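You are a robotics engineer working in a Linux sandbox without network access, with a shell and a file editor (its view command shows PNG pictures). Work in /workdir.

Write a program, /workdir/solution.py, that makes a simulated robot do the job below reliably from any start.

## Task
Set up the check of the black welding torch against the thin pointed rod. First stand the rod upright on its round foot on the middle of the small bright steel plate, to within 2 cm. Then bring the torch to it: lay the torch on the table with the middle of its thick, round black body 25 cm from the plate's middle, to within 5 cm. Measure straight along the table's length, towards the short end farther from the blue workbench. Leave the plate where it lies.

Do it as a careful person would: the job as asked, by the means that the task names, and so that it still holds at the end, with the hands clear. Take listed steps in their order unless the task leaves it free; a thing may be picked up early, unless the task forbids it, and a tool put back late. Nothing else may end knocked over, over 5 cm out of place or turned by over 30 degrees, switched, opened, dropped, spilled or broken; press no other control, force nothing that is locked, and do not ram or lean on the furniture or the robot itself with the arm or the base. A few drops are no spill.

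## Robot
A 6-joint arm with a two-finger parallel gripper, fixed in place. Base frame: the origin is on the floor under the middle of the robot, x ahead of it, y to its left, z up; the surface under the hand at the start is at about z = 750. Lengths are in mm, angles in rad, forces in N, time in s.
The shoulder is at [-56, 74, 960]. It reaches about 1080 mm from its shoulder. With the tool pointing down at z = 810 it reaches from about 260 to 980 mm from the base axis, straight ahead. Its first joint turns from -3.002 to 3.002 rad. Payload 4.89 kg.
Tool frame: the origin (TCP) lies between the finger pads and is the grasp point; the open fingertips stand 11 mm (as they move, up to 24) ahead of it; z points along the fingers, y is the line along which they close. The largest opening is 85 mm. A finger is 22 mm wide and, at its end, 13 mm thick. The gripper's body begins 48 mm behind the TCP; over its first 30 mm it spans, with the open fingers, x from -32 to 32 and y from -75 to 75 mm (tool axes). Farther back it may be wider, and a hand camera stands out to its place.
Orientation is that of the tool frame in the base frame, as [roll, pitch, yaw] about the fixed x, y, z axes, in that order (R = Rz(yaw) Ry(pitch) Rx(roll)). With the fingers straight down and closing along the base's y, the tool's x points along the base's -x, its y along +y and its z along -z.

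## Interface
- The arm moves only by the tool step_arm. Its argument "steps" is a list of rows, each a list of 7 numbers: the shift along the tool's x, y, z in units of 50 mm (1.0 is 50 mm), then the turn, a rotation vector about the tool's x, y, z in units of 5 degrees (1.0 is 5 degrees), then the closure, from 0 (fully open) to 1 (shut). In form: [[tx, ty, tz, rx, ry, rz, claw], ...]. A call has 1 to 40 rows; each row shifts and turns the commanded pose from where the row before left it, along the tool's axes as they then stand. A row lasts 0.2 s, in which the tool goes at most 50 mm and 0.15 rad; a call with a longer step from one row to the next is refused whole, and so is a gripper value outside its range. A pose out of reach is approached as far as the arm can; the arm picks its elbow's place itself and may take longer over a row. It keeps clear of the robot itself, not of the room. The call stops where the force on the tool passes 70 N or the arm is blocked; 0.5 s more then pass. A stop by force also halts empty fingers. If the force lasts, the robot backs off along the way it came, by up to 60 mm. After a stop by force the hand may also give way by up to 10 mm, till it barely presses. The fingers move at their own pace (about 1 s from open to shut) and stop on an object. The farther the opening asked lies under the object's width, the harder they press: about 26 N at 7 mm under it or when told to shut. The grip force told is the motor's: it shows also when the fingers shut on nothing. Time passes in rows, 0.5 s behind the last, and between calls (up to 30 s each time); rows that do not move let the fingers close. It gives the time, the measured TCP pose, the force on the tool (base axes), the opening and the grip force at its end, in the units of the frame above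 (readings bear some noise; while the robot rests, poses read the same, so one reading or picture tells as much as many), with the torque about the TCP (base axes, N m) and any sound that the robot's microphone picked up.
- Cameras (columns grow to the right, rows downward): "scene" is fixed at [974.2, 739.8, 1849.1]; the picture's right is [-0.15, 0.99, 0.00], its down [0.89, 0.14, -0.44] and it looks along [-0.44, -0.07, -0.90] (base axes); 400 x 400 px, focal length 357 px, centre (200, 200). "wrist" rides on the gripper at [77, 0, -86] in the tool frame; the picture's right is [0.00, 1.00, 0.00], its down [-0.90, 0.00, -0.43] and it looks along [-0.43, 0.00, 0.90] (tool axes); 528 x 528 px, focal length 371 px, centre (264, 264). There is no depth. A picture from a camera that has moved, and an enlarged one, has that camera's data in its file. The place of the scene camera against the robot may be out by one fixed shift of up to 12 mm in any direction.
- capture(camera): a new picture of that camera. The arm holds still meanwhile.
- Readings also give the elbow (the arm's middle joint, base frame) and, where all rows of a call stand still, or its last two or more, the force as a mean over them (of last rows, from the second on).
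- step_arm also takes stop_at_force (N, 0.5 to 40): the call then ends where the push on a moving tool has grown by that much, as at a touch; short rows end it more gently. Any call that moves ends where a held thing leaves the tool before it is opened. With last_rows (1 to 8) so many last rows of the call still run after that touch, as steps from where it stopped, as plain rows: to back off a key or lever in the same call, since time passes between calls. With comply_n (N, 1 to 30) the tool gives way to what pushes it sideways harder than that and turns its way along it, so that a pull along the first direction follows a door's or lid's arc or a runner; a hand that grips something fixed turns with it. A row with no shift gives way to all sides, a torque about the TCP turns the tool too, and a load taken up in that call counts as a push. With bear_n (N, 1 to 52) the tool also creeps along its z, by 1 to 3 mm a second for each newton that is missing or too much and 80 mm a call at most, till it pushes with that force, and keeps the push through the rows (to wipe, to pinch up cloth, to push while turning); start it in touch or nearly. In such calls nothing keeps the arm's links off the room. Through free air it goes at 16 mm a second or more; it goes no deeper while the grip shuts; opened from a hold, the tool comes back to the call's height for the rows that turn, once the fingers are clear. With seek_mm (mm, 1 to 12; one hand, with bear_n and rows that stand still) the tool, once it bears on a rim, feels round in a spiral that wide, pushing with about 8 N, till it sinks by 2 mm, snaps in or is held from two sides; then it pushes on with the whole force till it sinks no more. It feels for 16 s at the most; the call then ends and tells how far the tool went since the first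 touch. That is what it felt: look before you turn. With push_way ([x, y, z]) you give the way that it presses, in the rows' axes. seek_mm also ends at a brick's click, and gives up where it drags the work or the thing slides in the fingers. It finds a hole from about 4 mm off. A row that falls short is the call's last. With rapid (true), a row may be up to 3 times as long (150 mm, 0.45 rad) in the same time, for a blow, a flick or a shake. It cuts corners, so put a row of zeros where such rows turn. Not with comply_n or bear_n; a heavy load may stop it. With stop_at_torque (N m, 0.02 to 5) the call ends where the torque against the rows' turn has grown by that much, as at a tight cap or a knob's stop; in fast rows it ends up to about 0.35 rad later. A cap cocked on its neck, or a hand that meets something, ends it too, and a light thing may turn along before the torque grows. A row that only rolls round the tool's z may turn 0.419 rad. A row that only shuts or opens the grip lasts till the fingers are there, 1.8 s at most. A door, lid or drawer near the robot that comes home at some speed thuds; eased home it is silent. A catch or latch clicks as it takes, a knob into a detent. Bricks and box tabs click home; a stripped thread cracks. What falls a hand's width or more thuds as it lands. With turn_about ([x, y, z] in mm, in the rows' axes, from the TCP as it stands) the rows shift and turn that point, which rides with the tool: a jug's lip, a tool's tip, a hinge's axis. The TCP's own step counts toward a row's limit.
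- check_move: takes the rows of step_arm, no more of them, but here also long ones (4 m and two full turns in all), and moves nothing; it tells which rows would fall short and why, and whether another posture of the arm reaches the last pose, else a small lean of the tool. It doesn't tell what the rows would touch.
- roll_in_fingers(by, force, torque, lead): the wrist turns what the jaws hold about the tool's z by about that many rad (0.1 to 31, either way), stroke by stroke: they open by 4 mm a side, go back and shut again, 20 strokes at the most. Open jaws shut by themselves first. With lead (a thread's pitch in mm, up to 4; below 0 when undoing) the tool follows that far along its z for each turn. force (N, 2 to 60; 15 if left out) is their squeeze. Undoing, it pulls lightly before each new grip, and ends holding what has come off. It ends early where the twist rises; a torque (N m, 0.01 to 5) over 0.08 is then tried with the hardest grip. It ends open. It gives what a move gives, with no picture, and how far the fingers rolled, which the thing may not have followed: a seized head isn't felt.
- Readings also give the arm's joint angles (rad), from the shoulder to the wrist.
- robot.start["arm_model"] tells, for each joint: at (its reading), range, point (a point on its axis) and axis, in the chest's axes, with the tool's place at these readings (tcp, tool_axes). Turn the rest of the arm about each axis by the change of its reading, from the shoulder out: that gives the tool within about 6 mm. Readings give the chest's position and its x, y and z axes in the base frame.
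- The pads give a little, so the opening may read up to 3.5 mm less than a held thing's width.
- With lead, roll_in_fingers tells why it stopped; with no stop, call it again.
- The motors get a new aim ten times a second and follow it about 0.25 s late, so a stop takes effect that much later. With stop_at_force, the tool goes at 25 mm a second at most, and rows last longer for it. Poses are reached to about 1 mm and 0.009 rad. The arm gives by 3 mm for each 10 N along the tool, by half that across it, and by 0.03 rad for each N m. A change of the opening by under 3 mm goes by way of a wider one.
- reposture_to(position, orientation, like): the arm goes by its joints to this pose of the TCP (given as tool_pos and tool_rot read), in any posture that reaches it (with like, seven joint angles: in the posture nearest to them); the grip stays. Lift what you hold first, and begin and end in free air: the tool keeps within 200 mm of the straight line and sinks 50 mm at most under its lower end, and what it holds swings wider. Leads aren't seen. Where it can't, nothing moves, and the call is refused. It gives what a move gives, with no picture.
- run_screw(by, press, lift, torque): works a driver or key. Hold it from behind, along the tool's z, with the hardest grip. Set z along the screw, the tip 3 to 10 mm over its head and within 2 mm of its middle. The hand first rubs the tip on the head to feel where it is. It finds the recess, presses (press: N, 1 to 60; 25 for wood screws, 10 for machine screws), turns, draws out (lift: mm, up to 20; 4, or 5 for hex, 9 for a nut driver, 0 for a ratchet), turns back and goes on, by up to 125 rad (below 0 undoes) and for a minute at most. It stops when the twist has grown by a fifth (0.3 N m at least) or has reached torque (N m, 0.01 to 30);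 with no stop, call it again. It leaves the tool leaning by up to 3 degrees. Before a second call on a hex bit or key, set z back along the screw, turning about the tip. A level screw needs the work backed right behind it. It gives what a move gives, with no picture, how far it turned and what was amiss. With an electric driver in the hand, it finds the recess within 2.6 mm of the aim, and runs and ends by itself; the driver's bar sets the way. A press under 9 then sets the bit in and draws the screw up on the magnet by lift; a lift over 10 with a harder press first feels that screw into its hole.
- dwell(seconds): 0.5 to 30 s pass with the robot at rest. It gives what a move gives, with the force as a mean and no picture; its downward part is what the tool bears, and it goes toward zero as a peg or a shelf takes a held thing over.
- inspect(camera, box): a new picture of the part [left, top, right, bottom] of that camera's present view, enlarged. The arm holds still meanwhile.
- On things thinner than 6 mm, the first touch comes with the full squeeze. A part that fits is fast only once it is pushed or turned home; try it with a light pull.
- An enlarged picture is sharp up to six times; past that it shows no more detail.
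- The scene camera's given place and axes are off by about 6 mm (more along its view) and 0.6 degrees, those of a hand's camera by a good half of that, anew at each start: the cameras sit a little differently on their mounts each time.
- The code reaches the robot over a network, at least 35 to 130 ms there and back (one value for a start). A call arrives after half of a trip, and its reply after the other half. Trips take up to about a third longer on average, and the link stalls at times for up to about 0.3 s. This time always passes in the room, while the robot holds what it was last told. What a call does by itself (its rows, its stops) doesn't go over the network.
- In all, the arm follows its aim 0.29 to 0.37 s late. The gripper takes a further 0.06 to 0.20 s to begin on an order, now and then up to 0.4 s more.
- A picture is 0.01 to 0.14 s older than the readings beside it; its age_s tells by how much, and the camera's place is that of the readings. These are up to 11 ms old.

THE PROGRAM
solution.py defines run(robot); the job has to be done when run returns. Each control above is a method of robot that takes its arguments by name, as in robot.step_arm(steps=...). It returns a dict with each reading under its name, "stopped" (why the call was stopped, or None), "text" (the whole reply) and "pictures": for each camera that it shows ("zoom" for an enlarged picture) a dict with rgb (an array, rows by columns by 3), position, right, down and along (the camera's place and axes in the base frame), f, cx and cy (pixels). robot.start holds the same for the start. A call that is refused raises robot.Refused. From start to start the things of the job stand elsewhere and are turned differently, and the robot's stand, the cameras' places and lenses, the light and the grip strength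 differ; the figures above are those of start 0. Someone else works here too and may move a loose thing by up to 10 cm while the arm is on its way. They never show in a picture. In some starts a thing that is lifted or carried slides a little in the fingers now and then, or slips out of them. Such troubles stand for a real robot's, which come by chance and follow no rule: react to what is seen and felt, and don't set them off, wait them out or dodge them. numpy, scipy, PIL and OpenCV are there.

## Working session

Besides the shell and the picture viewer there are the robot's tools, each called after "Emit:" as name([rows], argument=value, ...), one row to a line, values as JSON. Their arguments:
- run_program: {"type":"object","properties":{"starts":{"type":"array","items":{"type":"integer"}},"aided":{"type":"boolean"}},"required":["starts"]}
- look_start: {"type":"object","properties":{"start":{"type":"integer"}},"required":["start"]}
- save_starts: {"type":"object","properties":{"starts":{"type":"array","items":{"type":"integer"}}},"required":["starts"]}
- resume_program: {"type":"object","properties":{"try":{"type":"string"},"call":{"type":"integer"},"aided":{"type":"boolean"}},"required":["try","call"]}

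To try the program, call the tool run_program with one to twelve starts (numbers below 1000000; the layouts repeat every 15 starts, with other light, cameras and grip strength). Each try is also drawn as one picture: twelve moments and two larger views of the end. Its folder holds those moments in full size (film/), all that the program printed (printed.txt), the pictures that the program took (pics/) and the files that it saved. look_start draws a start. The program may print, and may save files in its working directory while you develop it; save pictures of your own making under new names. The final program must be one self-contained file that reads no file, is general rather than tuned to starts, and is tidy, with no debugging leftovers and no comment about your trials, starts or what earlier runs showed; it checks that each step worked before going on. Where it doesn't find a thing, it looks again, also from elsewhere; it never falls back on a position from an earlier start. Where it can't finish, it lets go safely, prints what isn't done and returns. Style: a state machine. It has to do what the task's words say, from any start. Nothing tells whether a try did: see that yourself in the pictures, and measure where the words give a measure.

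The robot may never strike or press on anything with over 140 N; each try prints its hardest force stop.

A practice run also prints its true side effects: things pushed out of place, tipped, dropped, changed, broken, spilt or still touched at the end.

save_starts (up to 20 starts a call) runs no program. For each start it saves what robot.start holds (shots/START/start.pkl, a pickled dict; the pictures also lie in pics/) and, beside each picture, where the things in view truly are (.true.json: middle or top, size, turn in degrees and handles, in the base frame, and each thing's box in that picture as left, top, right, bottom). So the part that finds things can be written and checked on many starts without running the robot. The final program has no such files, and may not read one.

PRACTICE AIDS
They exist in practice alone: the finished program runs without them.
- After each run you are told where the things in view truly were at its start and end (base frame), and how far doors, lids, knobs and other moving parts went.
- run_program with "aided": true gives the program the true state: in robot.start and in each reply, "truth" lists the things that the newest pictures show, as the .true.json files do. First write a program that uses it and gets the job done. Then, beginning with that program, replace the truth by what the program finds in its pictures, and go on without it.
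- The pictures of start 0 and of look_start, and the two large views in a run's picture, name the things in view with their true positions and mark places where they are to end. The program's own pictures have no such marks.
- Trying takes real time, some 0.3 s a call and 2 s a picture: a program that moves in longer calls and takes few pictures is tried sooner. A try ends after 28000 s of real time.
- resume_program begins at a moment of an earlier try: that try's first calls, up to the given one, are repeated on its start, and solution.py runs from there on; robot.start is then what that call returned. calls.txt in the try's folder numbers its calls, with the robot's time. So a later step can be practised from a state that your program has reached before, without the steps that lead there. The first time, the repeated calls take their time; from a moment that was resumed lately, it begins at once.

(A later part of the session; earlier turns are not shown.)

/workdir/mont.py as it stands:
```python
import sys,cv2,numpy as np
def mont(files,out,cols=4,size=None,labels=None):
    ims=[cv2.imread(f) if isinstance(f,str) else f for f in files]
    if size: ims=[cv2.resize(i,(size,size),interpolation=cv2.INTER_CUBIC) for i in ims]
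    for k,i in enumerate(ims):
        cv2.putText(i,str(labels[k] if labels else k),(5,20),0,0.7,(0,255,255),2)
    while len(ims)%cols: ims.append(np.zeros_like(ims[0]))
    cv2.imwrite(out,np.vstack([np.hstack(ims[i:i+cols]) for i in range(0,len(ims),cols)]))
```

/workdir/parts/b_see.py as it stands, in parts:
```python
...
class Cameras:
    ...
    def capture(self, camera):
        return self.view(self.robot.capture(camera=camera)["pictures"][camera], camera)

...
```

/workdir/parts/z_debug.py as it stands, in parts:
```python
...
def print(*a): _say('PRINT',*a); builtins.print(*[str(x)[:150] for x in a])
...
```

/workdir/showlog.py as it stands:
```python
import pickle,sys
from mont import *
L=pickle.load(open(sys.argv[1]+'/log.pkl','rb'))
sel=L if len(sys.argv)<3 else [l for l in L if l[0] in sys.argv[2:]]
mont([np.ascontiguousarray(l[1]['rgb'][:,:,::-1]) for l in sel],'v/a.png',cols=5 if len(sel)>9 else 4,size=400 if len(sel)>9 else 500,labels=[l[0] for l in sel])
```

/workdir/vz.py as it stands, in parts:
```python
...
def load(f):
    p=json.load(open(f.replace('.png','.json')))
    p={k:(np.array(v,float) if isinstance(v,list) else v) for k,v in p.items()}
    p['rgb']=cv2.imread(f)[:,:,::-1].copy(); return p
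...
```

```bash
cd /workdir && cat runs/015_start17/out.txt | cut -c1-190
```

```text
STATE find_table
  table [289.   633.   750.     2.36   0.     0.  ] 0.69 (array([283., 636., 750.]), np.float64(-0.7853981633974483), 0)
STATE survey
    #3 t=5.7 rows 10 -> [395.6, 527.4, 1189.1] open 85.2 F [-0.3, 0.9, -0.2] 
    #6 t=9.4 rows 12 -> [365.9, 385.1, 1190.1] open 85.2 F [-0.2, 0.0, -0.6] 
    #9 t=11.8 rows 6 -> [203.8, 547.4, 1191.0] open 85.2 F [-0.4, -0.9, 0.6] 
    #12 t=14.1 rows 6 -> [42.2, 680.4, 1191.3] open 85.2 F [0.2, 0.6, 0.2] 
    #15 t=17.7 rows 12 -> [289.3, 631.7, 1187.0] open 85.2 F [0.4, -0.7, -0.4] 
  table [286.   639.   749.16   2.36   0.     0.  ] 0.79 (array([283., 636., 750.]), np.float64(-0.7853981633974483), 0)
  bench 0.0
  bench 0.0254
  find plate True m=[0.96] [119. 773. 759. 134.   0.   0.] err [-1. -0. -1.] 3.3s
  find torch True m=[0.63] [758. 470. 797. 158.  12. -18.] err [ 0.  0. -1.] 1deg 10.8s
  find rod True m=[0.71] [259. 655. 749. 135.   0.   0.] err [-0.  2. -1.] tilt 0/0 5.3s
  find tube True m=[0.76] [175. 362. 749.   0.   0.   0.] err [-1.  1. -1.] 0.6s
STATE check_rod
    #18 t=44.4 rows 11 -> [227.6, 553.2, 1046.4] open 85.2 F [-0.1, -0.8, 0.3] 
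  track plate True m=[0.87 0.87] [120. 773. 759. 135.   0.   0.] err [-0. -0. -1.] 0.1s
  track rod True m=[0.69 0.69] [257. 652. 749. 135.   0.   0.] err [-2. -1. -1.] tilt 0/0 0.2s
STATE pick_rod
    #21 t=46.6 rows 3 -> [235.4, 585.2, 947.2] open 85.2 F [1.2, 0.4, -0.3] 
  track rod True m=[0.71 0.72] [259. 654. 749.  73.   0.   0.] err [-0.  1. -1.] tilt 0/0 0.2s
    #24 t=48.7 rows 4 -> [249.0, 620.5, 888.2] open 45.0 F [-0.4, -0.8, 0.0] 
  track rod True m=[0.69 0.69] [259. 654. 749.  73.   0.   0.] err [-0.  1. -1.] tilt 0/0 0.2s
    #27 t=52.1 rows 11 -> [258.6, 651.0, 847.6] open 45.0 F [0.4, 0.0, 0.2] 
    #28 t=53.9 rows 1 -> [258.2, 651.2, 847.5] open 5.5 F [-2.4, 1.3, -0.2] 
    #29 t=56.0 rows 7 -> [262.6, 662.9, 849.5] open 5.5 F [-0.1, -0.1, -0.3] 
    #30 t=58.2 rows 7 -> [257.2, 650.5, 881.0] open 5.5 F [0.3, -0.1, -1.2] 
STATE place_rod
  track plate True m=[0.85 0.85] [120. 773. 759. 136.   0.   0.] err [-0. -0. -1.] 0.2s
  track torch False m=[0.   0.14] [758. 470. 797. 158.  12. -18.] err [ 0.  0. -1.] 1deg 2.4s
  track tube True m=[0.68 0.68] [175. 362. 749.   0.   0.   0.] err [-1.  1. -1.] 0.0s
    #33 t=64.8 rows 15 -> [110.5, 658.2, 881.5] open 5.5 F [0.3, -0.6, -0.8] 
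  track plate True m=[0.83 0.83] [119. 773. 759. 135.   0.   0.] err [-1. -0. -1.] 0.1s
  track_in_hand rod True m=[0.76] [111. 664. 784.  86.  -1.   0.] err [-0.  1.  0.] tilt -1/3 0.2s
    #36 t=68.7 rows 12 -> [118.5, 770.4, 876.9] open 5.5 F [0.3, -0.2, -1.7] 
  track plate True m=[0.85 0.85] [119. 773. 759. 135.   0.   0.] err [-1. -0. -1.] 0.1s
  track_in_hand rod True m=[0.76] [118. 775. 778.  86.  -1.   0.] err [-1.  2. -1.] tilt -1/2 0.2s
    #39 t=70.5 rows 2 -> [119.6, 769.7, 869.9] open 5.5 F [-0.5, -0.6, -0.7] 
    #40 t=73.2 rows 19 -> [119.7, 769.6, 857.7] open 5.5 F [-1.0, 0.6, -0.6] stopped in row 10: the force on the tool changed by as much as was asked; the commanded pose now lies on the row'
    #41 weigh -0.3 z 857.7 open 5.5
    #42 t=76.2 rows 1 -> [120.6, 769.0, 858.1] open 44.9 F [-1.1, -0.7, 0.4] 
    #43 t=77.7 rows 4 -> [118.1, 739.0, 903.2] open 44.9 F [0.0, 0.5, -0.2] 
    #44 t=79.5 rows 5 -> [116.1, 702.7, 958.7] open 44.9 F [0.3, -0.2, 0.0] 
STATE check_rod
    #45 t=80.8 rows 3 -> [109.8, 665.4, 1057.5] open 84.9 F [-0.1, 0.4, 0.7] 
  track plate True m=[0.89 0.89] [119. 773. 759. 135.   0.   0.] err [-0. -0. -1.] 0.1s
  track rod True m=[0.75 0.75] [120. 772. 759.  86.   0.   0.] err [-0.  1. -1.] tilt 0/1 0.2s
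STATE check_torch
    #48 t=85.0 rows 14 -> [669.5, 408.8, 1093.9] open 84.9 F [0.1, 1.3, -0.3] 
  track torch True m=[0.63 0.59] [756. 471. 797. 157.  11.   5.] err [-2.  1. -1.] -1deg 2.9s
STATE pick_torch
    #51 t=93.2 rows 21 -> [627.5, 527.1, 945.8] open 84.9 F [0.7, -0.1, 0.5] 
  track torch True m=[0.56 0.56] [757. 469. 797. 157.  12.   5.] err [-1. -1. -1.] -0deg 2.6s
    #54 t=97.9 rows 5 -> [671.3, 507.2, 868.0] open 61.9 F [0.0, 0.2, 0.7] 
  track torch True m=[0.57 0.57] [756. 471. 797. 157.  11.   5.] err [-2.  1. -1.] 0deg 2.6s
    #57 t=105.3 rows 19 -> [690.6, 496.1, 778.2] open 61.9 F [-0.3, 1.0, 0.4] 
    #58 t=106.9 rows 1 -> [690.2, 496.8, 779.0] open 35.7 F [0.0, 3.0, -0.3] 
    #59 t=109.2 rows 7 -> [691.2, 497.1, 811.9] open 35.4 F [-0.4, 0.0, -13.0] 
STATE place_torch
  track plate True m=[0.8 0.8] [119. 773. 759. 134.   0.   0.] err [-0. -0. -1.] 0.1s
  track rod True m=[0.7 0.7] [119. 773. 759.  86.   0.   0.] err [-1.  2. -1.] tilt 0/1 0.2s
  track tube True m=[0.59 0.59] [175. 362. 749.   0.   0.   0.] err [-1.  1. -1.] 0.0s
    #62 t=118.0 rows 36 -> [221.5, 602.8, 808.9] open 35.4 F [0.5, 0.4, -12.5] 
  track plate True m=[0.8 0.8] [119. 773. 759. 134.   0.   0.] err [-0. -0. -1.] 0.1s
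  track rod True m=[0.72 0.72] [120. 773. 759.  86.   0.   0.] err [-0.  2. -1.] tilt 0/1 0.2s
  track tube True m=[0.65 0.65] [175. 362. 749.   0.   0.   0.] err [-1.  1. -1.] 0.0s
    #65 t=123.9 rows 31 -> [222.5, 600.2, 782.0] open 35.4 F [-1.3, -0.2, -8.0] stopped in row 23: the force on the tool changed by as much as was asked; the commanded pose now lies on the r
    #66 weigh 7.9 z 782.6 open 35.4
    #67 t=126.5 rows 2 -> [222.4, 600.6, 781.7] open 35.4 F [0.0, -0.8, -4.0] 
    #68 weigh 3.6 z 781.6 open 35.4
    #69 t=129.0 rows 2 -> [221.7, 600.7, 780.1] open 35.4 F [-2.1, -1.6, -2.2] 
    #70 weigh 0.6 z 779.9 open 35.4
    #71 t=133.0 rows 1 -> [221.4, 600.8, 779.6] open 62.0 F [0.0, 0.6, -0.9] 
    #72 t=135.1 rows 7 -> [205.4, 601.3, 868.1] open 62.0 F [-0.4, 0.0, 0.8] 
    #73 t=137.3 rows 7 -> [154.3, 603.8, 941.2] open 62.0 F [-0.6, 0.6, -0.1] 
STATE check_rod
    #74 t=141.7 rows 18 -> [111.5, 665.9, 1057.5] open 84.9 F [-0.8, 0.6, 0.3] 
  track plate True m=[0.89 0.89] [119. 773. 759. 135.   0.   0.] err [-0. -0. -1.] 0.2s
  track rod True m=[0.75 0.75] [120. 772. 759.  86.   0.   0.] err [-0.  1. -1.] tilt 0/1 0.3s
STATE check_torch
    #77 t=144.5 rows 6 -> [256.6, 495.1, 1094.2] open 84.9 F [0.1, 0.4, -0.7] 
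  track torch True m=[0.45 0.44] [291. 595. 797. 178.  13. -16.] err [-2. -2. -1.] 1deg 3.5s
  track plate True m=[0.89 0.89] [120. 773. 759. 134.   0.   0.] err [ 1. -0. -1.] 0.1s
  track torch True m=[0.47 0.47] [294. 600. 797. 176.  15. -33.] err [ 0.  3. -1.] -1deg 2.6s
  track rod True m=[0.71 0.71] [119. 772. 759.  86.   0.   0.] err [-1.  1. -1.] tilt 0/1 0.2s
  track tube True m=[0.62 0.62] [175. 362. 749.   0.   0.   0.] err [-1.  1. -1.] 0.0s
PRINT The rod stands on the middle of the plate, and the torch lies 25 cm from it.
```

View /workdir/runs/015_start17/film.png

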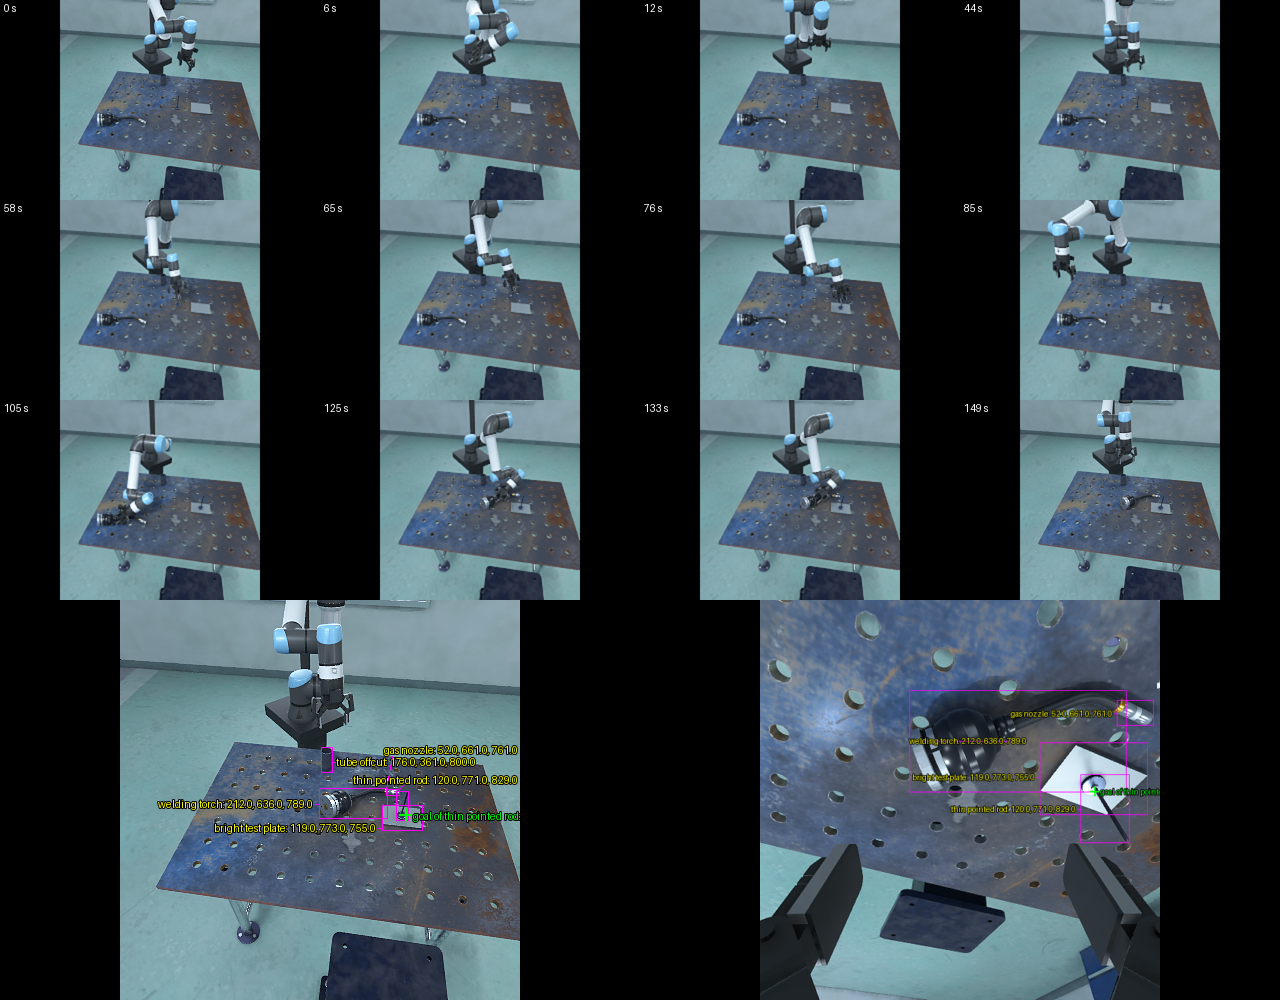

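Emit:
run_program(starts=[18,19,20,21,22,23,24,25,26,27,28,29], aided=true)

```text
start 18: the program ran to its end; ended at 170 s after 81 calls; force stops 0; side effects: none; picture: runs/016_start18/film.png
truly, at the start (base frame, mm): thin pointed rod middle [358.0, 625.0, 819.0], turned 21.0 degrees; bright test plate middle [160.0, 1049.0, 755.0], turned -45.0 degrees; welding torch middle [695.0, 534.0, 789.0], turned 26.0 degrees; welding table top top [283.0, 636.0, 750.0], turned -45.0 degrees; gas nozzle middle [553.0, 612.0, 761.0], turned 26.0 degrees
truly, at the end (base frame, mm): thin pointed rod middle [159.0, 1049.0, 829.0], turned 30.0 degrees; bright test plate middle [160.0, 1049.0, 755.0], turned -45.0 degrees; welding torch middle [251.0, 892.0, 789.0], turned 56.0 degrees; welding table top top [283.0, 636.0, 750.0], turned -45.0 degrees; gas nozzle middle [89.0, 890.0, 761.0], turned 56.0 degrees
The rod stands on the middle of the plate, and the torch lies 25 cm from it.
11 states; 0 BAD; cpu 65

start 19: the program ran to its end; ended at 170 s after 83 calls; force stops 0; side effects: none; picture: runs/016_start19/film.png
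truly, at the start (base frame, mm): thin pointed rod middle [498.0, 136.0, 819.0], turned -131.0 degrees; bright test plate middle [746.0, 511.0, 755.0], turned -90.0 degrees; welding torch middle [819.0, -164.0, 789.0], turned -19.0 degrees; welding table top top [600.0, 200.0, 750.0], turned -90.0 degrees; tube offcut middle [330.0, 11.0, 800.0], turned -90.0 degrees; gas nozzle middle [774.0, -9.0, 761.0], turned -19.0 degrees
truly, at the end (base frame, mm): thin pointed rod middle [743.0, 510.0, 829.0], turned -75.0 degrees; bright test plate middle [746.0, 511.0, 755.0], turned -90.0 degrees; welding torch middle [701.0, 339.0, 789.0], turned 11.0 degrees; welding table top top [600.0, 200.0, 750.0], turned -90.0 degrees; gas nozzle middle [584.0, 451.0, 761.0], turned 11.0 degrees
The rod stands on the middle of the plate, and the torch lies 25 cm from it.
11 states; 1 BAD; cpu 64

start 20: the program ran to its end; ended at 164 s after 83 calls; force stops 0; side effects: none; picture: runs/016_start20/film.png
truly, at the start (base frame, mm): thin pointed rod middle [441.0, 684.0, 819.0], turned 130.0 degrees; bright test plate middle [189.0, 1063.0, 755.0], turned -45.0 degrees; welding torch middle [695.0, 604.0, 789.0], turned 26.0 degrees; welding table top top [283.0, 707.0, 750.0], turned -45.0 degrees; tube offcut middle [159.0, 449.0, 800.0], turned -45.0 degrees
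truly, at the end (base frame, mm): thin pointed rod middle [189.0, 1062.0, 829.0], turned 153.0 degrees; bright test plate middle [189.0, 1063.0, 755.0], turned -45.0 degrees; welding torch middle [282.0, 909.0, 789.0], turned 55.0 degrees; welding table top top [283.0, 707.0, 750.0], turned -45.0 degrees; gas nozzle middle [120.0, 908.0, 761.0], turned 55.0 degrees
The rod stands on the middle of the plate, and the torch lies 25 cm from it.
11 states; 0 BAD; cpu 65

start 21: the program ran to its end; ended at 162 s after 83 calls; force stops 0; side effects: none; picture: runs/016_start21/film.png
truly, at the start (base frame, mm): thin pointed rod middle [467.0, 638.0, 819.0], turned -76.0 degrees; bright test plate middle [315.0, 921.0, 755.0], turned -45.0 degrees; welding torch middle [695.0, 534.0, 789.0], turned 26.0 degrees; welding table top top [283.0, 636.0, 750.0], turned -45.0 degrees; tube offcut middle [122.0, 416.0, 800.0], turned -45.0 degrees
truly, at the end (base frame, mm): thin pointed rod middle [315.0, 921.0, 829.0], turned -59.0 degrees; bright test plate middle [315.0, 921.0, 755.0], turned -45.0 degrees; welding torch middle [410.0, 783.0, 789.0], turned 47.0 degrees; welding table top top [283.0, 636.0, 750.0], turned -45.0 degrees; gas nozzle middle [250.0, 806.0, 761.0], turned 47.0 degrees
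The rod stands on the middle of the plate, and the torch lies 25 cm from it.
11 states; 0 BAD; cpu 66

start 22: the program ran to its end; ended at 160 s after 83 calls; force stops 0; side effects: none; picture: runs/016_start22/film.png
truly, at the start (base frame, mm): thin pointed rod middle [288.0, 645.0, 819.0], turned 121.0 degrees; bright test plate middle [140.0, 957.0, 755.0], turned -45.0 degrees; welding torch middle [730.0, 499.0, 789.0], turned 26.0 degrees; welding table top top [318.0, 601.0, 750.0], turned -45.0 degrees
truly, at the end (base frame, mm): thin pointed rod middle [140.0, 957.0, 829.0], turned 135.0 degrees; bright test plate middle [140.0, 957.0, 755.0], turned -45.0 degrees; welding torch middle [232.0, 801.0, 789.0], turned 56.0 degrees; welding table top top [318.0, 601.0, 750.0], turned -45.0 degrees; tube offcut middle [328.0, 399.0, 800.0], turned -45.0 degrees; gas nozzle middle [70.0, 798.0, 761.0], turned 56.0 degrees
The rod stands on the middle of the plate, and the torch lies 25 cm from it.
11 states; 0 BAD; cpu 66

start 23: the program ran to its end; ended at 252 s after 121 calls; force stops 0; side effects: none; picture: runs/016_start23/film.png
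truly, at the start (base frame, mm): thin pointed rod middle [398.0, 85.0, 819.0], turned -137.0 degrees; bright test plate middle [415.0, 578.0, 755.0], turned -90.0 degrees; welding torch middle [819.0, -114.0, 789.0], turned -19.0 degrees; welding table top top [600.0, 250.0, 750.0], turned -90.0 degrees; tube offcut middle [265.0, 100.0, 800.0], turned -90.0 degrees; gas nozzle middle [774.0, 41.0, 761.0], turned -19.0 degrees
truly, at the end (base frame, mm): thin pointed rod middle [415.0, 577.0, 829.0], turned 180.0 degrees; bright test plate middle [414.0, 577.0, 755.0], turned -90.0 degrees; welding torch middle [389.0, 416.0, 789.0], turned 3.0 degrees; welding table top top [600.0, 250.0, 750.0], turned -90.0 degrees; tube offcut middle [265.0, 100.0, 800.0], turned -90.0 degrees
PLACE_ROD: the arm stopped on its way (stopped in row 12: the held thing left the tool; the commanded pose is now the measured one)
The rod stands on the middle of the plate, and the torch lies 25 cm from it.
16 states; 1 BAD; cpu 102

start 24: the program ran to its end; ended at 163 s after 81 calls; force stops 0; side effects: none; picture: runs/016_start24/film.png
truly, at the start (base frame, mm): thin pointed rod middle [384.0, 759.0, 819.0], turned 77.0 degrees; bright test plate middle [248.0, 984.0, 755.0], turned -45.0 degrees; welding torch middle [660.0, 569.0, 789.0], turned 26.0 degrees; welding table top top [247.0, 672.0, 750.0], turned -45.0 degrees; tube offcut middle [140.0, 352.0, 800.0], turned -45.0 degrees; gas nozzle middle [518.0, 647.0, 761.0], turned 26.0 degrees
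truly, at the end (base frame, mm): thin pointed rod middle [248.0, 981.0, 829.0], turned 94.0 degrees; bright test plate middle [248.0, 985.0, 755.0], turned -45.0 degrees; welding torch middle [345.0, 851.0, 788.0], turned 48.0 degrees; welding table top top [247.0, 672.0, 750.0], turned -45.0 degrees; gas nozzle middle [185.0, 872.0, 760.0], turned 48.0 degrees
The rod stands on the middle of the plate, and the torch lies 25 cm from it.
11 states; 1 BAD; cpu 64

start 25: the program ran to its end; ended at 172 s after 83 calls; force stops 0; side effects: none; picture: runs/016_start25/film.png
truly, at the start (base frame, mm): thin pointed rod middle [528.0, 407.0, 819.0], turned -18.0 degrees; bright test plate middle [218.0, 743.0, 755.0], turned -45.0 degrees; welding torch middle [695.0, 534.0, 789.0], turned 26.0 degrees; welding table top top [283.0, 636.0, 750.0], turned -45.0 degrees; tube offcut middle [250.0, 287.0, 800.0], turned -45.0 degrees; gas nozzle middle [553.0, 612.0, 761.0], turned 26.0 degrees
truly, at the end (base frame, mm): thin pointed rod middle [219.0, 741.0, 829.0], turned 19.0 degrees; bright test plate middle [218.0, 743.0, 755.0], turned -45.0 degrees; welding torch middle [306.0, 587.0, 789.0], turned 57.0 degrees; welding table top top [283.0, 636.0, 750.0], turned -45.0 degrees; tube offcut middle [250.0, 287.0, 800.0], turned -45.0 degrees; gas nozzle middle [145.0, 583.0, 761.0], turned 57.0 degrees
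The rod stands on the middle of the plate, and the torch lies 25 cm from it.
11 states; 0 BAD; cpu 64

start 26: the program ran to its end; ended at 159 s after 83 calls; force stops 0; side effects: none; picture: runs/016_start26/film.png
truly, at the start (base frame, mm): thin pointed rod middle [274.0, 510.0, 819.0], turned 68.0 degrees; bright test plate middle [97.0, 906.0, 755.0], turned -45.0 degrees; welding torch middle [730.0, 498.0, 789.0], turned 26.0 degrees; welding table top top [318.0, 601.0, 750.0], turned -45.0 degrees; tube offcut middle [256.0, 327.0, 800.0], turned -45.0 degrees; gas nozzle middle [589.0, 576.0, 761.0], turned 26.0 degrees
truly, at the end (base frame, mm): thin pointed rod middle [98.0, 905.0, 829.0], turned 104.0 degrees; bright test plate middle [97.0, 906.0, 755.0], turned -45.0 degrees; welding torch middle [183.0, 755.0, 789.0], turned 57.0 degrees; welding table top top [318.0, 601.0, 750.0], turned -45.0 degrees; gas nozzle middle [22.0, 749.0, 761.0], turned 57.0 degrees; tube offcut middle [256.0, 327.0, 800.0], turned -45.0 degrees
The rod stands on the middle of the plate, and the torch lies 25 cm from it.
11 states; 0 BAD; cpu 63

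start 27: the program ran to its end; ended at 168 s after 81 calls; force stops 0; side effects: none; picture: runs/016_start27/film.png
truly, at the start (base frame, mm): thin pointed rod middle [533.0, 16.0, 819.0], turned -62.0 degrees; bright test plate middle [788.0, 465.0, 755.0], turned -90.0 degrees; welding torch middle [819.0, -64.0, 789.0], turned -19.0 degrees; welding table top top [600.0, 300.0, 750.0], turned -90.0 degrees
truly, at the end (base frame, mm): thin pointed rod middle [786.0, 463.0, 829.0], turned 4.0 degrees; bright test plate middle [788.0, 465.0, 755.0], turned -90.0 degrees; welding torch middle [741.0, 292.0, 789.0], turned 12.0 degrees; welding table top top [600.0, 300.0, 750.0], turned -90.0 degrees; gas nozzle middle [623.0, 403.0, 761.0], turned 12.0 degrees
The rod stands on the middle of the plate, and the torch lies 25 cm from it.
11 states; 0 BAD; cpu 67

start 28: the program ran to its end; ended at 237 s after 117 calls; force stops 0; side effects: none; picture: runs/016_start28/film.png
truly, at the start (base frame, mm): thin pointed rod middle [301.0, 694.0, 819.0], turned -85.0 degrees; bright test plate middle [194.0, 854.0, 755.0], turned -45.0 degrees; welding torch middle [660.0, 569.0, 789.0], turned 26.0 degrees; welding table top top [247.0, 672.0, 750.0], turned -45.0 degrees; gas nozzle middle [518.0, 647.0, 761.0], turned 26.0 degrees; tube offcut middle [125.0, 412.0, 800.0], turned -45.0 degrees
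truly, at the end (base frame, mm): thin pointed rod middle [196.0, 851.0, 829.0], turned -91.0 degrees; bright test plate middle [194.0, 853.0, 755.0], turned -45.0 degrees; welding torch middle [284.0, 699.0, 789.0], turned 56.0 degrees; welding table top top [247.0, 672.0, 750.0], turned -45.0 degrees; tube offcut middle [125.0, 412.0, 800.0], turned -45.0 degrees; gas nozzle middle [122.0, 698.0, 761.0], turned 56.0 degrees
PLACE_ROD: the arm stopped on its way (stopped in row 9: the held thing left the tool; the commanded pose is now the measured one)
The rod stands on the middle of the plate, and the torch lies 25 cm from it.
16 states; 0 BAD; cpu 101

start 29: the program ran to its end; ended at 165 s after 83 calls; force stops 0; side effects: none; picture: runs/016_start29/film.png
truly, at the start (base frame, mm): thin pointed rod middle [336.0, 606.0, 819.0], turned -148.0 degrees; bright test plate middle [179.0, 989.0, 755.0], turned -45.0 degrees; welding torch middle [695.0, 534.0, 789.0], turned 26.0 degrees; welding table top top [283.0, 636.0, 750.0], turned -45.0 degrees; tube offcut middle [245.0, 386.0, 800.0], turned -45.0 degrees; gas nozzle middle [553.0, 612.0, 761.0], turned 26.0 degrees
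truly, at the end (base frame, mm): thin pointed rod middle [181.0, 988.0, 829.0], turned -167.0 degrees; bright test plate middle [179.0, 989.0, 755.0], turned -45.0 degrees; welding torch middle [278.0, 848.0, 789.0], turned 46.0 degrees; welding table top top [283.0, 636.0, 750.0], turned -45.0 degrees; gas nozzle middle [118.0, 875.0, 761.0], turned 46.0 degrees; tube offcut middle [245.0, 386.0, 800.0], turned -45.0 degrees
The rod stands on the middle of the plate, and the torch lies 25 cm from it.
11 states; 1 BAD; cpu 65
```

```bash
cd /workdir && grep -H BAD runs/016_*/out.txt | cut -c1-200; grep -H "truth:" runs/016_*/out.txt | cut -c1-200; for s in 23 28; do echo; awk '/STATE pick_rod/{p=1} /STATE survey/{if(p)exit} p' runs/016_start$s/out.txt | cut -c1-200; done
```

```text
runs/016_start19/out.txt:  track torch True m=[0.56 0.56] [ 815. -245.  797.  113.   12.  -32.] err [-3.  9. -0.] 1deg BAD 4.0s
runs/016_start23/out.txt:  track torch True m=[0.54 0.54] [ 818. -195.  797.  115.   14.  -12.] err [ 0.  9. -1.] 3deg BAD 2.9s
runs/016_start24/out.txt:  track torch True m=[0.36 0.38] [724. 495. 797. 156.  11. -16.] err [ 1. -9. -0.] -2deg BAD 2.5s
runs/016_start29/out.txt:  track torch True m=[0.42 0.43] [756. 457. 799. 155.  11. -14.] err [ -3. -13.   2.] -2deg BAD 3.5s
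runs/016_start18/out.txt:      truth: torch [250. 883. 794.]->[251. 892. 789.] yaw 56.0 tilt 92

STATE pick_rod
    #21 t=60.4 rows 15 -> [415.8, 17.4, 944.9] open 85.2 F [-0.1, -0.4, -0.4] 
  track rod True m=[0.78 0.78] [398.  87. 749. 104.   0.   0.] err [ 0.  2. -1.] tilt 0/0 0.2s
    #24 t=62.5 rows 4 -> [407.1, 53.2, 891.8] open 45.1 F [-0.1, -0.8, -0.2] 
  track rod True m=[0.72 0.72] [398.  87. 749. 104.   0.   0.] err [ 0.  2. -1.] tilt 0/0 0.3s
    #27 t=66.3 rows 12 -> [399.7, 84.5, 847.2] open 45.1 F [0.0, -0.1, 0.1] 
    #28 t=68.0 rows 1 -> [398.3, 84.3, 847.1] open 5.2 F [-5.1, -2.5, 0.9] 
    #29 t=70.2 rows 7 -> [397.3, 94.4, 850.2] open 5.2 F [-0.3, 0.6, -1.9] 
    #30 t=72.2 rows 7 -> [399.0, 84.6, 881.3] open 5.2 F [0.1, 0.6, -0.5] 
STATE place_rod
  track plate True m=[0.8 0.8] [416. 580. 759.  90.   0.   0.] err [ 1.  2. -1.] 0.1s
  track torch True m=[0.54 0.54] [ 818. -195.  797.  115.   14.  -12.] err [ 0.  9. -1.] 3deg BAD 2.9s
  track tube True m=[0.56 0.56] [264. 102. 749.   0.   0.   0.] err [-1.  2. -1.] 0.0s
    #33 t=81.0 rows 22 -> [357.0, 484.2, 880.6] open 5.2 F [0.5, 0.6, -1.0] 
  track plate True m=[0.76 0.76] [416. 580. 759.  91.   0.   0.] err [ 1.  2. -1.] 0.2s
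  track_in_hand rod True m=[0.69] [358. 486. 785.  59.   1.   0.] err [1. 3. 2.] tilt 1/0 0.4s
    #36 t=85.4 rows 12 -> [414.6, 576.6, 882.5] open 0.1 F [0.4, -0.7, -0.6] stopped in row 12: the held thing left the tool; the commanded pose is now the measured one
PRINT PLACE_ROD: the arm stopped on its way (stopped in row 12: the held thing left the tool; the commanded pose is now the measured one)
STATE recover
    #37 weigh -0.1 z 882.5 open 0.1
    #38 t=88.2 rows 1 -> [414.6, 576.6, 882.6] open 44.5 F [-0.1, -0.6, 0.2] 
    #39 t=89.8 rows 4 -> [398.3, 549.3, 926.9] open 44.5 F [0.2, 0.1, -0.3] 
    #40 t=91.5 rows 5 -> [376.7, 517.3, 980.2] open 44.5 F [-0.2, -0.4, -0.3] 
    #41 t=93.0 rows 4 -> [370.1, 505.2, 1030.3] open 44.5 F [0.2, -0.1, -0.6] 

STATE pick_rod
    #21 t=53.6 rows 3 -> [276.9, 622.3, 944.1] open 85.4 F [-0.2, -0.1, -0.4] 
  track rod True m=[0.54 0.54] [301. 694. 750.  71.   0.   0.] err [-0.  0. -0.] tilt 0/0 0.3s
    #24 t=56.0 rows 4 -> [290.6, 665.0, 892.6] open 45.2 F [-0.3, 0.2, 0.3] 
  track rod True m=[0.42 0.42] [301. 695. 750.  71.   0.   0.] err [ 0.  1. -0.] tilt 0/0 0.3s
    #27 t=59.7 rows 11 -> [298.9, 692.0, 845.7] open 45.2 F [0.3, -0.4, -0.1] 
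    #28 t=61.2 rows 1 -> [299.8, 691.8, 845.8] open 6.0 F [3.2, -0.3, -0.1] 
    #29 t=63.4 rows 7 -> [303.5, 701.7, 850.8] open 6.0 F [-0.5, -0.3, -0.7] 
    #30 t=65.6 rows 7 -> [299.5, 692.5, 878.9] open 6.0 F [-0.7, 0.0, -9.5] 
STATE place_rod
  track plate True m=[0.87 0.87] [195. 853. 760. 135.   0.   0.] err [ 1. -1. -0.] 0.2s
  track torch False m=[0.27 0.3 ] [722. 509. 797. 158.  12. -29.] err [-1.  4. -0.] 1deg 3.1s
  track tube False m=[0.   0.21] [126. 412. 750.   0.   0.   0.] err [ 1.  0. -0.] 0.0s
    #33 t=71.7 rows 13 -> [207.1, 635.9, 884.0] open 0.0 F [0.4, -0.5, -0.6] stopped in row 9: the held thing left the tool; the commanded pose is now the measured one
PRINT PLACE_ROD: the arm stopped on its way (stopped in row 9: the held thing left the tool; the commanded pose is now the measured one)
STATE recover
    #34 weigh -0.0 z 884.1 open 0.0
    #35 t=74.9 rows 1 -> [207.3, 635.8, 884.1] open 45.6 F [-0.1, -0.5, 0.2] 
    #36 t=76.5 rows 4 -> [198.9, 604.3, 928.4] open 45.6 F [0.0, -0.3, 0.3] 
    #37 t=78.2 rows 5 -> [191.7, 570.6, 982.1] open 45.6 F [0.2, 0.1, -0.3] 
    #38 t=79.8 rows 4 -> [187.6, 555.3, 1030.9] open 45.6 F [-0.4, -0.7, 1.5] 
```

View /workdir/runs/016_start23/film.png

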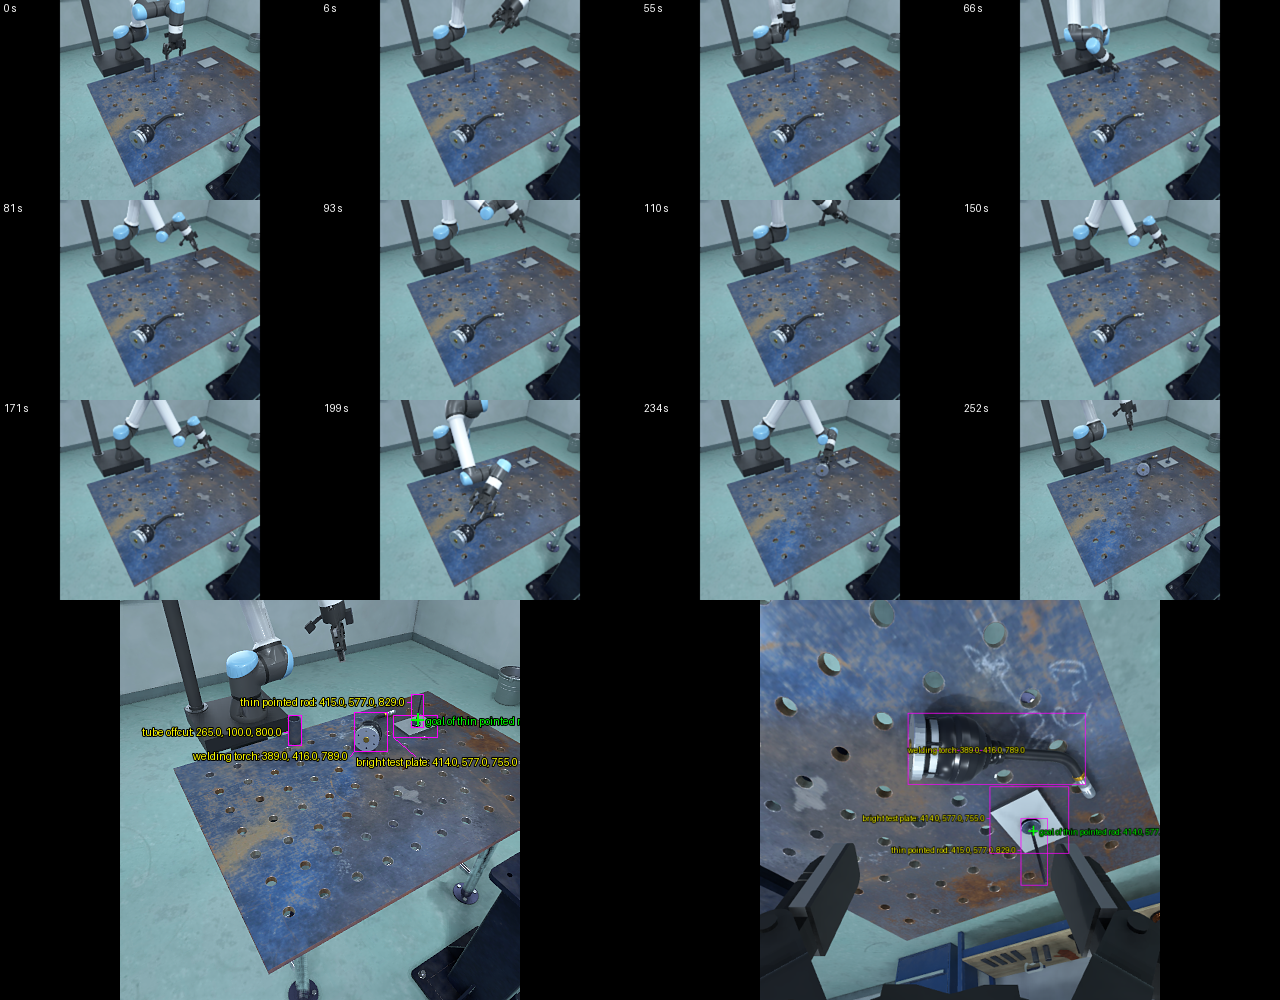

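```bash
cd /workdir && python3 - <<'EOF'
import pickle
for s in (28,23):
    L=pickle.load(open(f'runs/016_start{s}/log.pkl','rb'))
    for l in L[12:26]:
        print(s,l[0],l[2]['tool_pos'],[(t['centre'],t['tilt']) for t in l[3] if 'rod' in t['name']])
EOF
grep -A3 -h "rows 1 .*open [56]\.[0-9] " runs/01[56]_*/out.txt | grep -v STATE | awk '/rows 7/{printf "%s %s %s %s %s | ", $(NF-4),$(NF-3),$(NF-2),$(NF-1),$NF} /--/{print ""}'; python3 showlog.py runs/016_start28 22_pick_rod 25_pick_rod 31_place_rod 32_place_rod_zoom
```

```text
28 19_check_rod [265.0, 594.1, 1046.0] [([301.0, 694.0, 819.0], 0)]
28 20_check_rod_zoom [265.0, 594.1, 1046.0] [([301.0, 694.0, 819.0], 0)]
28 22_pick_rod [276.9, 622.3, 944.1] [([301.0, 694.0, 819.0], 0)]
28 23_pick_rod_zoom [276.9, 622.3, 944.1] [([301.0, 694.0, 819.0], 0)]
28 25_pick_rod [290.6, 665.0, 892.6] [([301.0, 694.0, 819.0], 0)]
28 26_pick_rod_zoom [290.6, 665.0, 892.6] [([301.0, 694.0, 819.0], 0)]
28 31_place_rod [299.5, 692.5, 878.9] [([301.0, 697.0, 819.0], 0)]
28 32_place_rod_zoom [299.5, 692.5, 878.9] [([301.0, 697.0, 819.0], 0)]
28 40_survey [302.3, 612.5, 1189.7] [([284.0, 685.0, 819.0], 1)]
28 41_survey_zoom [302.3, 612.5, 1189.7] [([284.0, 685.0, 819.0], 1)]
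28 43_survey [270.5, 469.2, 1190.9] [([284.0, 685.0, 819.0], 1)]
28 44_survey_zoom [270.5, 469.2, 1190.9] [([284.0, 685.0, 819.0], 1)]
28 46_survey [108.6, 629.9, 1187.2] [([284.0, 685.0, 819.0], 1)]
28 47_survey_zoom [108.6, 629.9, 1187.2] [([284.0, 685.0, 819.0], 1)]
23 19_check_rod [363.4, 76.7, 1065.6] [([398.0, 85.0, 819.0], 0)]
23 20_check_rod_zoom [363.4, 76.7, 1065.6] [([398.0, 85.0, 819.0], 0)]
23 22_pick_rod [415.8, 17.4, 944.9] [([398.0, 85.0, 819.0], 0)]
23 23_pick_rod_zoom [415.8, 17.4, 944.9] [([398.0, 85.0, 819.0], 0)]
23 25_pick_rod [407.1, 53.2, 891.8] [([398.0, 85.0, 819.0], 0)]
23 26_pick_rod_zoom [407.1, 53.2, 891.8] [([398.0, 85.0, 819.0], 0)]
23 31_place_rod [399.0, 84.6, 881.3] [([399.0, 85.0, 853.0], 0)]
23 32_place_rod_zoom [399.0, 84.6, 881.3] [([399.0, 85.0, 853.0], 0)]
23 34_place_rod [357.0, 484.2, 880.6] [([357.0, 484.0, 852.0], 0)]
23 35_place_rod_zoom [357.0, 484.2, 880.6] [([357.0, 484.0, 852.0], 0)]
23 43_survey [553.9, 146.5, 1189.3] [([398.0, 549.0, 829.0], 0)]
23 44_survey_zoom [553.9, 146.5, 1189.3] [([398.0, 549.0, 829.0], 0)]
23 46_survey [435.5, 67.4, 1189.7] [([398.0, 549.0, 829.0], 0)]
23 47_survey_zoom [435.5, 67.4, 1189.7] [([398.0, 549.0, 829.0], 0)]
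5.5 F [-0.1, -0.1, -0.3] | 5.5 F [0.3, -0.1, -1.2] | 
5.4 F [0.4, -0.2, -0.4] | 5.4 F [1.0, 0.5, -0.7] | 
5.9 F [0.3, 0.0, -0.8] | 5.9 F [0.2, 0.1, -0.2] | 
5.9 F [0.3, -0.5, -0.3] | 5.9 F [0.1, 0.5, -0.2] | 
5.4 F [0.4, -0.7, -0.8] | 5.4 F [1.0, -0.1, -0.1] | 
5.8 F [-0.6, 0.2, -1.0] | 5.8 F [0.0, 0.2, -0.5] | 
5.2 F [-0.3, 0.6, -1.9] | 5.2 F [0.1, 0.6, -0.5] | 
5.1 F [-0.1, 0.8, -0.3] | 5.1 F [-0.1, -0.5, -2.0] | 
5.8 F [-1.0, -3.6, -1.8] | 5.8 F [0.1, 0.4, -1.3] | 
6.0 F [0.8, -0.7, -1.5] | 6.0 F [-0.1, -1.1, -0.4] | 
5.7 F [0.1, 0.3, -1.4] | 5.7 F [0.5, 1.2, -0.7] | 
5.8 F [0.8, -0.9, -0.7] | 5.8 F [-0.7, -0.2, -0.6] | 
6.0 F [-0.5, -0.3, -0.7] | 6.0 F [-0.7, 0.0, -9.5] | 
5.9 F [0.7, 0.5, -1.3] | 5.9 F [0.6, 0.0, -1.4] | 
5.4 F [0.2, 0.3, 0.3] | 5.4 F [0.2, 0.4, -0.4] | 
```

View /workdir/v/a.png

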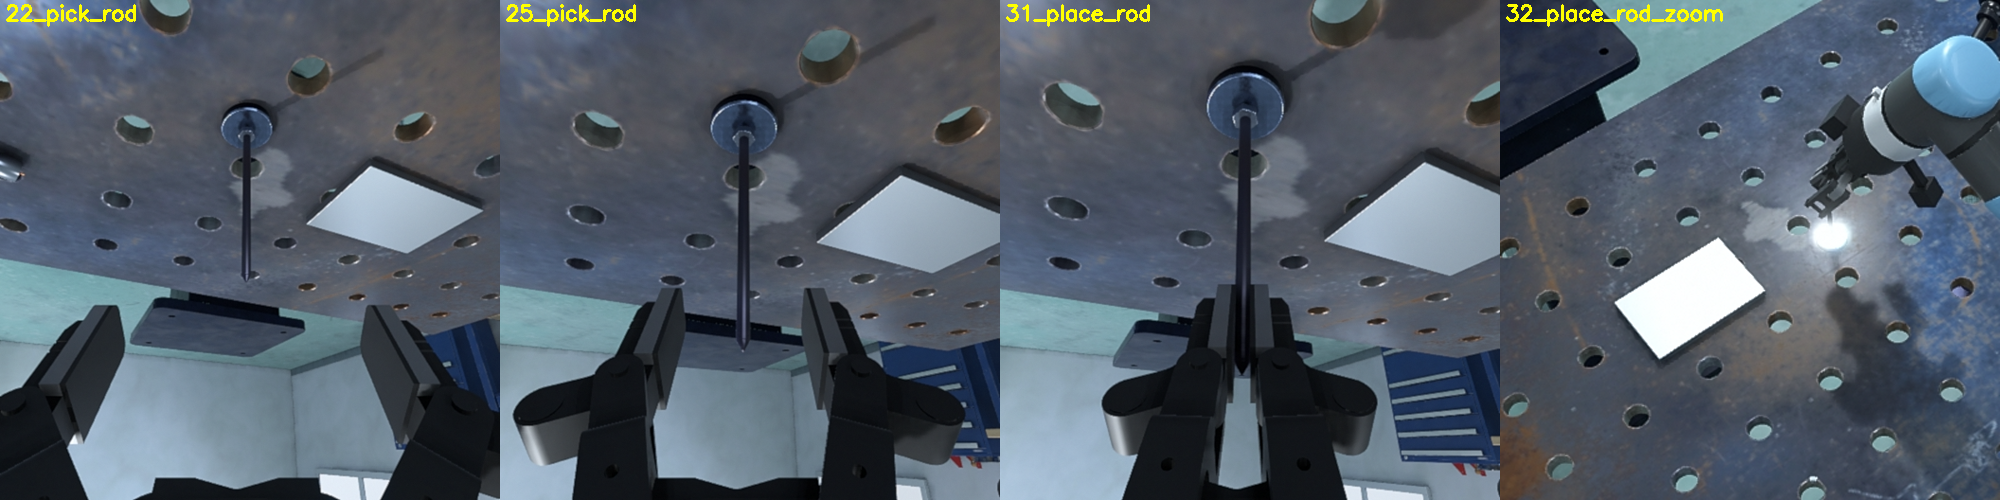

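```bash
cd /workdir && cat > solution.py <<'EOF'
import numpy as np
from scipy.spatial.transform import Rotation as R
def run(robot):
    print(list(robot.start.keys()))
    def show(tag):
        r=robot.dwell(seconds=0.5); c=robot.capture(camera='wrist')
        print(tag,r['tool_pos'],r['mean force'],r['opening'],r['finger_force'],[(t['centre'],t['tilt'],t['foot_top_z']) for t in c['truth'] if 'rod' in t['name']])
        return r
    r=show('peeled')
    for k in range(6):
        A=R.from_euler('xyz',r['tool_rot']).as_matrix()
        robot.step_arm(steps=[[*(A.T@np.array([-0.6,-1.4,4.2])/50),0,-0.2,0,1]])
        r=show(k)
EOF
```

```text
(no output)
```

Emit:
resume_program(try="016_start28", call=29, aided=true)

```text
start 28: the program ran to its end; ended at 78 s after 20 calls; force stops 0; side effects: rod is still touched; picture: runs/017_start28/film.png
truly, at the start (base frame, mm): thin pointed rod middle [301.0, 694.0, 819.0], turned -85.0 degrees; bright test plate middle [194.0, 854.0, 755.0], turned -45.0 degrees; welding torch middle [660.0, 569.0, 789.0], turned 26.0 degrees; welding table top top [247.0, 672.0, 750.0], turned -45.0 degrees; gas nozzle middle [518.0, 647.0, 761.0], turned 26.0 degrees; tube offcut middle [125.0, 412.0, 800.0], turned -45.0 degrees
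truly, at the end (base frame, mm): thin pointed rod middle [300.0, 696.0, 819.0], turned -94.0 degrees; bright test plate middle [194.0, 854.0, 755.0], turned -45.0 degrees; welding torch middle [660.0, 569.0, 789.0], turned 26.0 degrees; welding table top top [247.0, 672.0, 750.0], turned -45.0 degrees; tube offcut middle [125.0, 412.0, 800.0], turned -45.0 degrees
['stopped', 'text', 'clock', 'tool_pos', 'tool_rot', 'wrist_force', 'ft_torque', 'opening', 'finger_force', 'joint angles', 'elbow', "joints allow a turn about the tool's z of", 'chest position', 'chest axes', 'truth', 'pictures', 'arm_model']
peeled [303.7, 701.6, 850.7] [0.03, -0.14, -0.92] 6.0 19.6 [([303.0, 700.0, 823.0], 1, [754.0, 892.0])]
0 [302.6, 700.3, 854.8] [-0.2, 0.25, -0.81] 6.0 19.4 [([302.0, 699.0, 827.0], 0, [758.0, 896.0])]
1 [301.6, 699.3, 860.3] [-0.43, 0.62, 0.62] 5.7 19.6 [([301.0, 699.0, 819.0], 1, [750.0, 887.0])]
2 [301.3, 698.7, 860.4] [2.71, 7.29, -5.06] 5.7 19.3 [([301.0, 699.0, 819.0], 1, [750.0, 887.0])]
3 [300.3, 695.3, 868.4] [-1.05, 0.09, 0.27] 5.7 18.8 [([300.0, 696.0, 819.0], 1, [750.0, 888.0])]
4 [300.1, 694.9, 868.5] [0.25, 4.3, -7.4] 5.7 19.0 [([300.0, 696.0, 819.0], 1, [750.0, 888.0])]
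5 [299.7, 694.3, 869.5] [2.88, 6.65, -12.76] 5.7 19.1 [([300.0, 696.0, 819.0], 1, [750.0, 888.0])]
```

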